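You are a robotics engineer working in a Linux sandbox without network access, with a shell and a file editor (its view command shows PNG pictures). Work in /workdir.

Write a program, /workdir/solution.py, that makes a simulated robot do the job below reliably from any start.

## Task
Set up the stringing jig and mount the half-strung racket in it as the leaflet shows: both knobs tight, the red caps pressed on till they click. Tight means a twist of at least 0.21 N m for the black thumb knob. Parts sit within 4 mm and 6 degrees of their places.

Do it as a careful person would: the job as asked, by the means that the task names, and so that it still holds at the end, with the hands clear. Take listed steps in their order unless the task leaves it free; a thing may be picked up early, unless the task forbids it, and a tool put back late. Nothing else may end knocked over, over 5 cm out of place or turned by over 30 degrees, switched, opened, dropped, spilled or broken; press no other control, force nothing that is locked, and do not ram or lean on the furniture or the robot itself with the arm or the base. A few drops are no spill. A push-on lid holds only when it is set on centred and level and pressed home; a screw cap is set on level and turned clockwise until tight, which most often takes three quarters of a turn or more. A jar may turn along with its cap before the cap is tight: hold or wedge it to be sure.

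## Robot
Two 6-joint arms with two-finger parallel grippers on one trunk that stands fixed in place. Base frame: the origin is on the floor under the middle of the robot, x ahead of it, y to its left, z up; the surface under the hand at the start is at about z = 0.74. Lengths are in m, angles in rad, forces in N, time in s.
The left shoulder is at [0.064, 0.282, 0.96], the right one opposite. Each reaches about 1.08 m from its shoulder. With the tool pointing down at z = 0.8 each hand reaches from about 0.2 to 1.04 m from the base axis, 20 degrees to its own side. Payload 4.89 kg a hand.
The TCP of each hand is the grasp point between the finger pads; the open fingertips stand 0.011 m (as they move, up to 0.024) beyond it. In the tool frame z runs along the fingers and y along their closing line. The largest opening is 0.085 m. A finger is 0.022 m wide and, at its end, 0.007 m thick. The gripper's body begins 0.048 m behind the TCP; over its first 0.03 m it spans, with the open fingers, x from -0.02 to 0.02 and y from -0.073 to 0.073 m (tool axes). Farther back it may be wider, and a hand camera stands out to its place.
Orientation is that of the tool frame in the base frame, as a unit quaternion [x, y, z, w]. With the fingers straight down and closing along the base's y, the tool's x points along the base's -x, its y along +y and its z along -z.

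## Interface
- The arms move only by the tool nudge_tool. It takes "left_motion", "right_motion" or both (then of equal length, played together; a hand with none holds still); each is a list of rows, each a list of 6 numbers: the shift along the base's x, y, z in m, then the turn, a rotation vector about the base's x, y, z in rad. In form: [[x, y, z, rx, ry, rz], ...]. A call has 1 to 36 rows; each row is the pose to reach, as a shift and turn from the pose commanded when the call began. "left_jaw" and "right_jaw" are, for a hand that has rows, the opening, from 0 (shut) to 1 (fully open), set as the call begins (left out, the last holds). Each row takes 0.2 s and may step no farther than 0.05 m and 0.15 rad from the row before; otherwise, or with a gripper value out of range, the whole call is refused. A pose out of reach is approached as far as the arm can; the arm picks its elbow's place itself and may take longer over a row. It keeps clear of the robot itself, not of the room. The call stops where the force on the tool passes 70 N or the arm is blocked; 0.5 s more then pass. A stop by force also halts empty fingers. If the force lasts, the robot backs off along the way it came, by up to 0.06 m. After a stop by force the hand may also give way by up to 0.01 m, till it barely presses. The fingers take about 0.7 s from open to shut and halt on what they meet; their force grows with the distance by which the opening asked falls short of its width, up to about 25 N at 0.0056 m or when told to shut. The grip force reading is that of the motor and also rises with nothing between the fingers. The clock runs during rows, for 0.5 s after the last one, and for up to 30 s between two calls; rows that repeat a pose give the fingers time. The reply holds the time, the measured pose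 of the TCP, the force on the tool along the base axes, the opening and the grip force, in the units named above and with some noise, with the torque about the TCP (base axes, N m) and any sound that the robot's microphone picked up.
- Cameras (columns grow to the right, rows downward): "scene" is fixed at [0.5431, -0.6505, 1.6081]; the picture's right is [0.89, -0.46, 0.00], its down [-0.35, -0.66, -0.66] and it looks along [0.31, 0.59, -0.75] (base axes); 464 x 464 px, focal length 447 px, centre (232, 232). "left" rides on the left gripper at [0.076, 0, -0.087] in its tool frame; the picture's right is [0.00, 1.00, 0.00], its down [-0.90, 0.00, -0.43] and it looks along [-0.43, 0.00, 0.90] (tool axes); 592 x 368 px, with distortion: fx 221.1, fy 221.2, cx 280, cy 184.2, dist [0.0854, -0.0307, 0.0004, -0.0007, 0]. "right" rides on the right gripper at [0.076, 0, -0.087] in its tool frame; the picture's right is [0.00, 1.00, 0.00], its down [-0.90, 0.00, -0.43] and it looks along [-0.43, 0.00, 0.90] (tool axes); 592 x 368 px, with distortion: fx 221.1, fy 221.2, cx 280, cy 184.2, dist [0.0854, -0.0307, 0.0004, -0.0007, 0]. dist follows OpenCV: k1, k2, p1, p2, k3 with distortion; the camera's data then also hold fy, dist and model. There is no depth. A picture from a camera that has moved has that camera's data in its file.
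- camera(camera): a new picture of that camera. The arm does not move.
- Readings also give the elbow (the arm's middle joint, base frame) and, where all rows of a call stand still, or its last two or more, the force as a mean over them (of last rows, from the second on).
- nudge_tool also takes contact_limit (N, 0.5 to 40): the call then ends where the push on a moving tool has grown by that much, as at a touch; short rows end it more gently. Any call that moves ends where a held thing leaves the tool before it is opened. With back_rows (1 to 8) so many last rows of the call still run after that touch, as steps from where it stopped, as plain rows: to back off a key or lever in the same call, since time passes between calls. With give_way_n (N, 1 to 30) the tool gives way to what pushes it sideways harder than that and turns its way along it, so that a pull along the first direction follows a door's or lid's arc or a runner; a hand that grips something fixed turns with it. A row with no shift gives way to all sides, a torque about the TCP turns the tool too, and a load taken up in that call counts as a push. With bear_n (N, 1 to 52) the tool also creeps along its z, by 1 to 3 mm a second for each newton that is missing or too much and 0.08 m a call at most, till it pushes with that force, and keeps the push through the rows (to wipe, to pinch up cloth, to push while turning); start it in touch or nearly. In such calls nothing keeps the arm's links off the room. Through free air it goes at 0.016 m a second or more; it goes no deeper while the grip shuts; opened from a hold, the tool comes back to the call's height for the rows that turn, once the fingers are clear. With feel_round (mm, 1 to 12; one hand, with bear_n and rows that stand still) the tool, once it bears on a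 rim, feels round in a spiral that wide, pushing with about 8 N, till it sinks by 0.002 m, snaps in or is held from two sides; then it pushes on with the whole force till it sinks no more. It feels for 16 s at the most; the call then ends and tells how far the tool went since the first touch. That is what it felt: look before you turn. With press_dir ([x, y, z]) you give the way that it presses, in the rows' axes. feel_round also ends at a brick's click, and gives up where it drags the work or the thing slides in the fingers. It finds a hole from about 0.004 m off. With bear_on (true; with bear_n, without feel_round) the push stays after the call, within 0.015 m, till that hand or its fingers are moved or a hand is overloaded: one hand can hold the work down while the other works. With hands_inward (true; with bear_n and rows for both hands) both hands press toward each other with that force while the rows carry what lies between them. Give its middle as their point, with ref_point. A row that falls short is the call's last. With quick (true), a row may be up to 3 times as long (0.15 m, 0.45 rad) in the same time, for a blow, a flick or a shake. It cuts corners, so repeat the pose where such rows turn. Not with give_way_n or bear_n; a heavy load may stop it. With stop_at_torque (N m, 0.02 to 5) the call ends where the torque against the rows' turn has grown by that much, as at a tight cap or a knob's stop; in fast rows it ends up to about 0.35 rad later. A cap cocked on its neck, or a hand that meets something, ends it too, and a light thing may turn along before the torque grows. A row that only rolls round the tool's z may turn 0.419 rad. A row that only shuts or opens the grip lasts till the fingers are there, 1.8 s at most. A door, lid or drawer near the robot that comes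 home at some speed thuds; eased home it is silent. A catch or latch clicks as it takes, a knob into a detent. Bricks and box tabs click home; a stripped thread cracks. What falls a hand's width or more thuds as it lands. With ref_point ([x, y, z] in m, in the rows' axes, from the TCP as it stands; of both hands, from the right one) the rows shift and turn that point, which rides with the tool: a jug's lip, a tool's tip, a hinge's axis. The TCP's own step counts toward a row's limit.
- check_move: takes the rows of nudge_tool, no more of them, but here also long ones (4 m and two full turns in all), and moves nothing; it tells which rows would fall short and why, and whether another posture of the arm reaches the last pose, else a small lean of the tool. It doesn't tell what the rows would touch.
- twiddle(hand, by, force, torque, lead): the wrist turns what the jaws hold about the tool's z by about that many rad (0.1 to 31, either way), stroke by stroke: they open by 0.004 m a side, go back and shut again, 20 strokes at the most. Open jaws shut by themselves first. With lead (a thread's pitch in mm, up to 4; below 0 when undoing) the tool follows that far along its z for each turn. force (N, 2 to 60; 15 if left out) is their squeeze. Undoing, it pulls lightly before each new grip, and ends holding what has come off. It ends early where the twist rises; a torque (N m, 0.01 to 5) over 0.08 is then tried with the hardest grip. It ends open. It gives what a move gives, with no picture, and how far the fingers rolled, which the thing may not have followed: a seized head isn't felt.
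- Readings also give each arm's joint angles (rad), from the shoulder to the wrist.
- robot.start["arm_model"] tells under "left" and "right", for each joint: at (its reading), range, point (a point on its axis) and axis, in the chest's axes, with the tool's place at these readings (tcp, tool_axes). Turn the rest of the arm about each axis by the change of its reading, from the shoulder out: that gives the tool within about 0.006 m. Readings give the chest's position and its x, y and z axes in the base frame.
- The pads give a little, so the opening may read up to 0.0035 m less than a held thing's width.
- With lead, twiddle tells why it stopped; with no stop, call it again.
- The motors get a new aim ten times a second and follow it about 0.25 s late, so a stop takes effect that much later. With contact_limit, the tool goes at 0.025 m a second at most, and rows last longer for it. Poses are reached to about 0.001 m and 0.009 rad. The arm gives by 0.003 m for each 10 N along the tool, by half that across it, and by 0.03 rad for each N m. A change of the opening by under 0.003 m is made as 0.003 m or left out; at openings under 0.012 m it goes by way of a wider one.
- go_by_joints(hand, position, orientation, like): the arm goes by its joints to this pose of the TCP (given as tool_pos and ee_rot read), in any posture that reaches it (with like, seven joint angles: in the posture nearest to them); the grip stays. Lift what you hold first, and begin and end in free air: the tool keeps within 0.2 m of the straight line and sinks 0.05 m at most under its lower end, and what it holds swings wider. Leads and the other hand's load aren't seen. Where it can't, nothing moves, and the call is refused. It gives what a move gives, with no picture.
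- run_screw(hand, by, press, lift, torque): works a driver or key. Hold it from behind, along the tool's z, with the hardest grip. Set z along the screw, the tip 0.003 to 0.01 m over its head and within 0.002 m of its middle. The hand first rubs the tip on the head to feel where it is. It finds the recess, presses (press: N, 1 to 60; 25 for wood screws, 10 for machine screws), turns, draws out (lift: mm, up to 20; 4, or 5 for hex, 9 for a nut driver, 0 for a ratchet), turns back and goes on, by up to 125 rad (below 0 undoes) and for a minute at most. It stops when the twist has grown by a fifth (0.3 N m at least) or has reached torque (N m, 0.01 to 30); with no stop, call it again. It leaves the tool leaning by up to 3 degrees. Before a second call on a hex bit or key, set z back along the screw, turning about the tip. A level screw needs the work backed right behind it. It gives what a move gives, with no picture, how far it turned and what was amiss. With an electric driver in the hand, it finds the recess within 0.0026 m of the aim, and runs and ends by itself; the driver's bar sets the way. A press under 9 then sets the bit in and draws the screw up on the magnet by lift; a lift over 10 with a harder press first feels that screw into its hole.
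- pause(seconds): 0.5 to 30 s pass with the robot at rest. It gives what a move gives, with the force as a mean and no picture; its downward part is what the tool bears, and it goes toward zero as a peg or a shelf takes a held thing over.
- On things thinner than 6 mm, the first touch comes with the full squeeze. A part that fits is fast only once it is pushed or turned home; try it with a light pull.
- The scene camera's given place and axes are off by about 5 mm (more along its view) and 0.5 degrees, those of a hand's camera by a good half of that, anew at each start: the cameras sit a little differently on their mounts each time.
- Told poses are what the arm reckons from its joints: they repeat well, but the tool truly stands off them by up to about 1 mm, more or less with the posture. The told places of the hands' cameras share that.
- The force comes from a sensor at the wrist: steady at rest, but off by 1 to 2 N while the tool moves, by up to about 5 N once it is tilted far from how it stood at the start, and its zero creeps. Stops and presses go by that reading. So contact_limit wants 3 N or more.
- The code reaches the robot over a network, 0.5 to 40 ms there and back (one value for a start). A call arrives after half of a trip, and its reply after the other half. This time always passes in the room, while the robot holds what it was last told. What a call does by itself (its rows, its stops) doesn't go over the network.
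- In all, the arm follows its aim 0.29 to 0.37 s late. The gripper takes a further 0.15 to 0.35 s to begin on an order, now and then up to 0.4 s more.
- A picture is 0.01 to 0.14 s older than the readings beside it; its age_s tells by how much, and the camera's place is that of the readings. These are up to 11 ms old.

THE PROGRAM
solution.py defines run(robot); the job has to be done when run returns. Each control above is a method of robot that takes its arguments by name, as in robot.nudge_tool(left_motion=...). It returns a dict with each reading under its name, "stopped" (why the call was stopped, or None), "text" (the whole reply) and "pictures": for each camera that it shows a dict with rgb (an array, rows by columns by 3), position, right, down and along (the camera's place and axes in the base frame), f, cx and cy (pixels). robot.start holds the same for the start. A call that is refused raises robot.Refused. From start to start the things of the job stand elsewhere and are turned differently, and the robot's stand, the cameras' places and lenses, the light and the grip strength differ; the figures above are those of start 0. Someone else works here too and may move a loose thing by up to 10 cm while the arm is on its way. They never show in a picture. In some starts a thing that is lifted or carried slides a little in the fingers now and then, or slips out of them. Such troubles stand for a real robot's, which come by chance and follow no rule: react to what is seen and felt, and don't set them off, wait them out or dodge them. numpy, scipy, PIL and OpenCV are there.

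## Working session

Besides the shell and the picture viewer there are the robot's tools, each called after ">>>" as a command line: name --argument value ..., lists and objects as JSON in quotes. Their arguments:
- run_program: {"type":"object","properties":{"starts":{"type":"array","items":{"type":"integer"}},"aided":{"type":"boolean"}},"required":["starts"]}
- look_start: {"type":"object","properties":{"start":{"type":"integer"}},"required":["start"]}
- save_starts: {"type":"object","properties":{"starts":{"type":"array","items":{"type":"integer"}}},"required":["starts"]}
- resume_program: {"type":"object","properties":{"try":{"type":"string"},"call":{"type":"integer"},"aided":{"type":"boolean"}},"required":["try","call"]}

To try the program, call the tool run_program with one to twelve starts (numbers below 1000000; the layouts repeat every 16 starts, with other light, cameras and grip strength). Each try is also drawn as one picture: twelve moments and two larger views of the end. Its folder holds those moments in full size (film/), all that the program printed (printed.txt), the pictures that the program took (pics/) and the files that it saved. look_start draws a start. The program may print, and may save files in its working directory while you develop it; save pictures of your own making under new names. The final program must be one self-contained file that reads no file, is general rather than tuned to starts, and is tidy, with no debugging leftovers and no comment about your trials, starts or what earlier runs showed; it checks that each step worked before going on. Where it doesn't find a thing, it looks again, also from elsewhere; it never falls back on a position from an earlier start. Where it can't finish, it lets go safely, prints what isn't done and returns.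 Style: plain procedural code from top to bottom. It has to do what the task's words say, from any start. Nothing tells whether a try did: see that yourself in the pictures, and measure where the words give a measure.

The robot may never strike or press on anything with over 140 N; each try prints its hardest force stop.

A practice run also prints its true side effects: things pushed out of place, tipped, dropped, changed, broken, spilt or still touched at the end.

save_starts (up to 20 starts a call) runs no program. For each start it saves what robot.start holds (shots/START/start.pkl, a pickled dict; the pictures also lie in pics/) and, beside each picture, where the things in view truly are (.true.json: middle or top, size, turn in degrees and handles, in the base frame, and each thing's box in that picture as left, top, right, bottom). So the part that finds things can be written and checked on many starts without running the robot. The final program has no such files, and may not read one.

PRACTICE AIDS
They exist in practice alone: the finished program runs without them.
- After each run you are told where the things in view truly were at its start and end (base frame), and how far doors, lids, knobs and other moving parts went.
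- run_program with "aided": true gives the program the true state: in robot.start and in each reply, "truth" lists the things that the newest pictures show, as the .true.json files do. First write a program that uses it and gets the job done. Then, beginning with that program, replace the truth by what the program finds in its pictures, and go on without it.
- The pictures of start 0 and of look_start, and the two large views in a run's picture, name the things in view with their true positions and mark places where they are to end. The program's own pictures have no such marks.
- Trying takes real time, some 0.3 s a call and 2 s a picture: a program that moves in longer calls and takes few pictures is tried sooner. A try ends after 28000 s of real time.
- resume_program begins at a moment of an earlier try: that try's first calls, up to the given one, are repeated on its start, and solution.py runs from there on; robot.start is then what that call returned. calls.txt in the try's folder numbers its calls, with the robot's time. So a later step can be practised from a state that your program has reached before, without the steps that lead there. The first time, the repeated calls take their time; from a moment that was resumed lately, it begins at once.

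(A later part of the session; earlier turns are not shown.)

View /workdir/v/a.png

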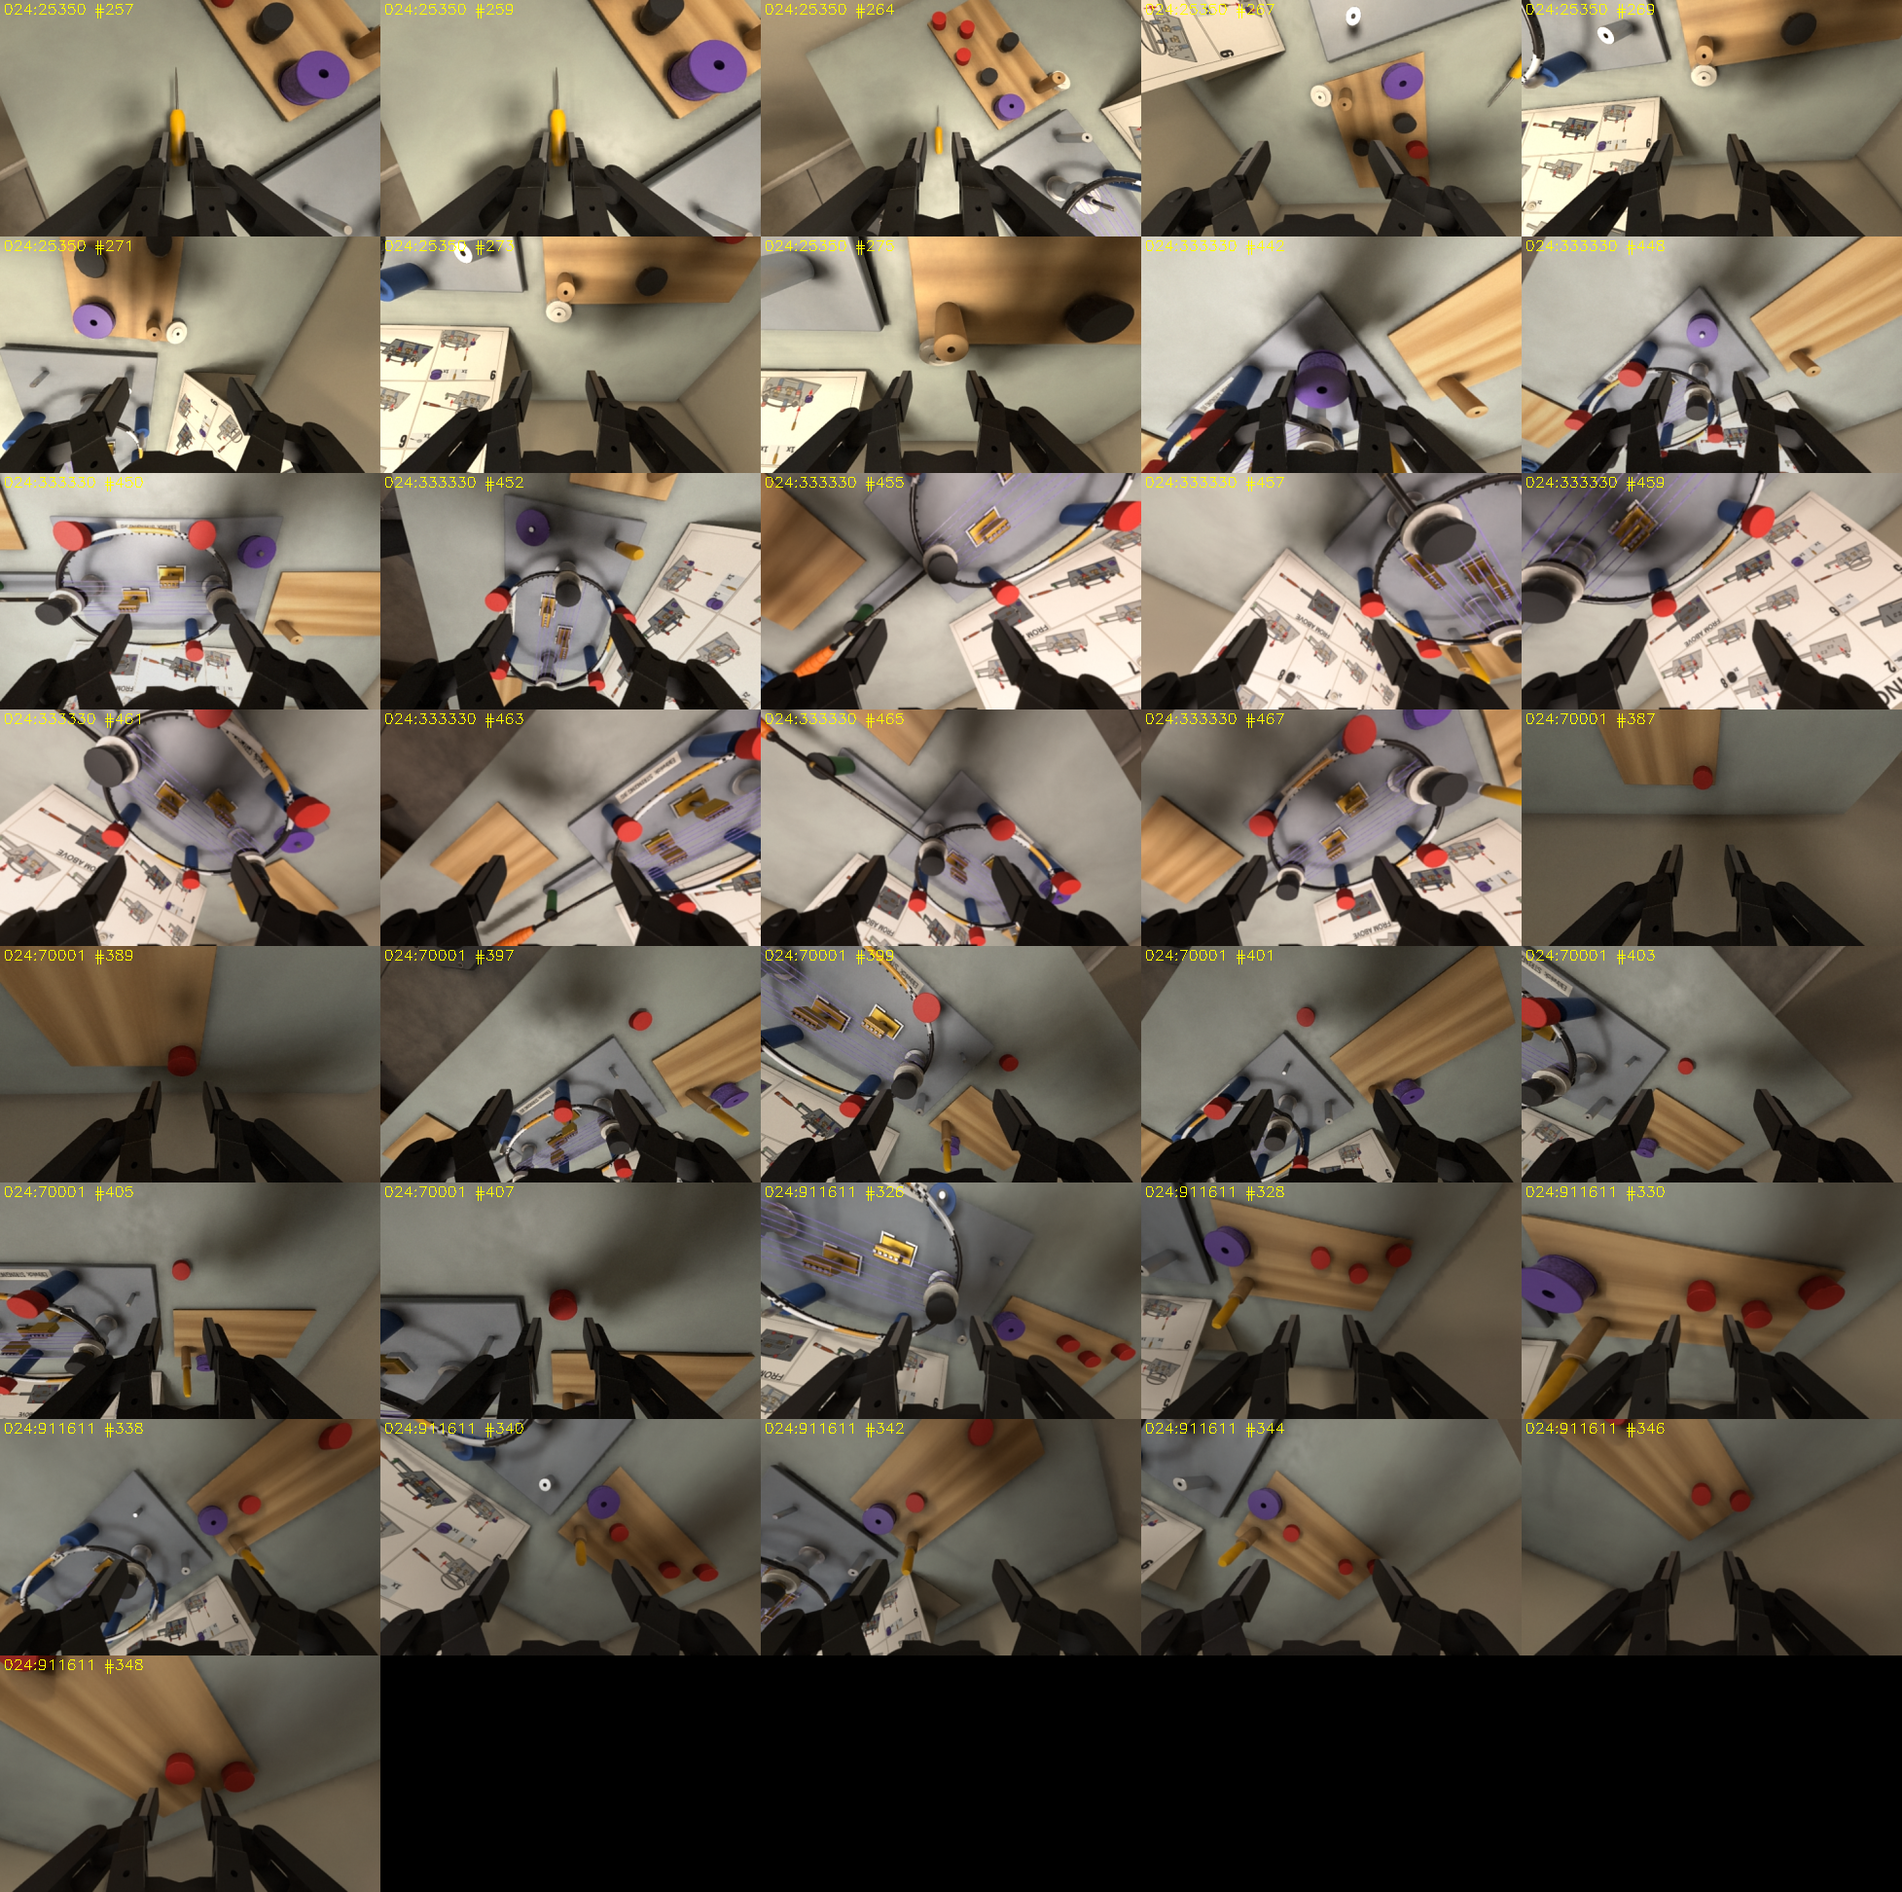

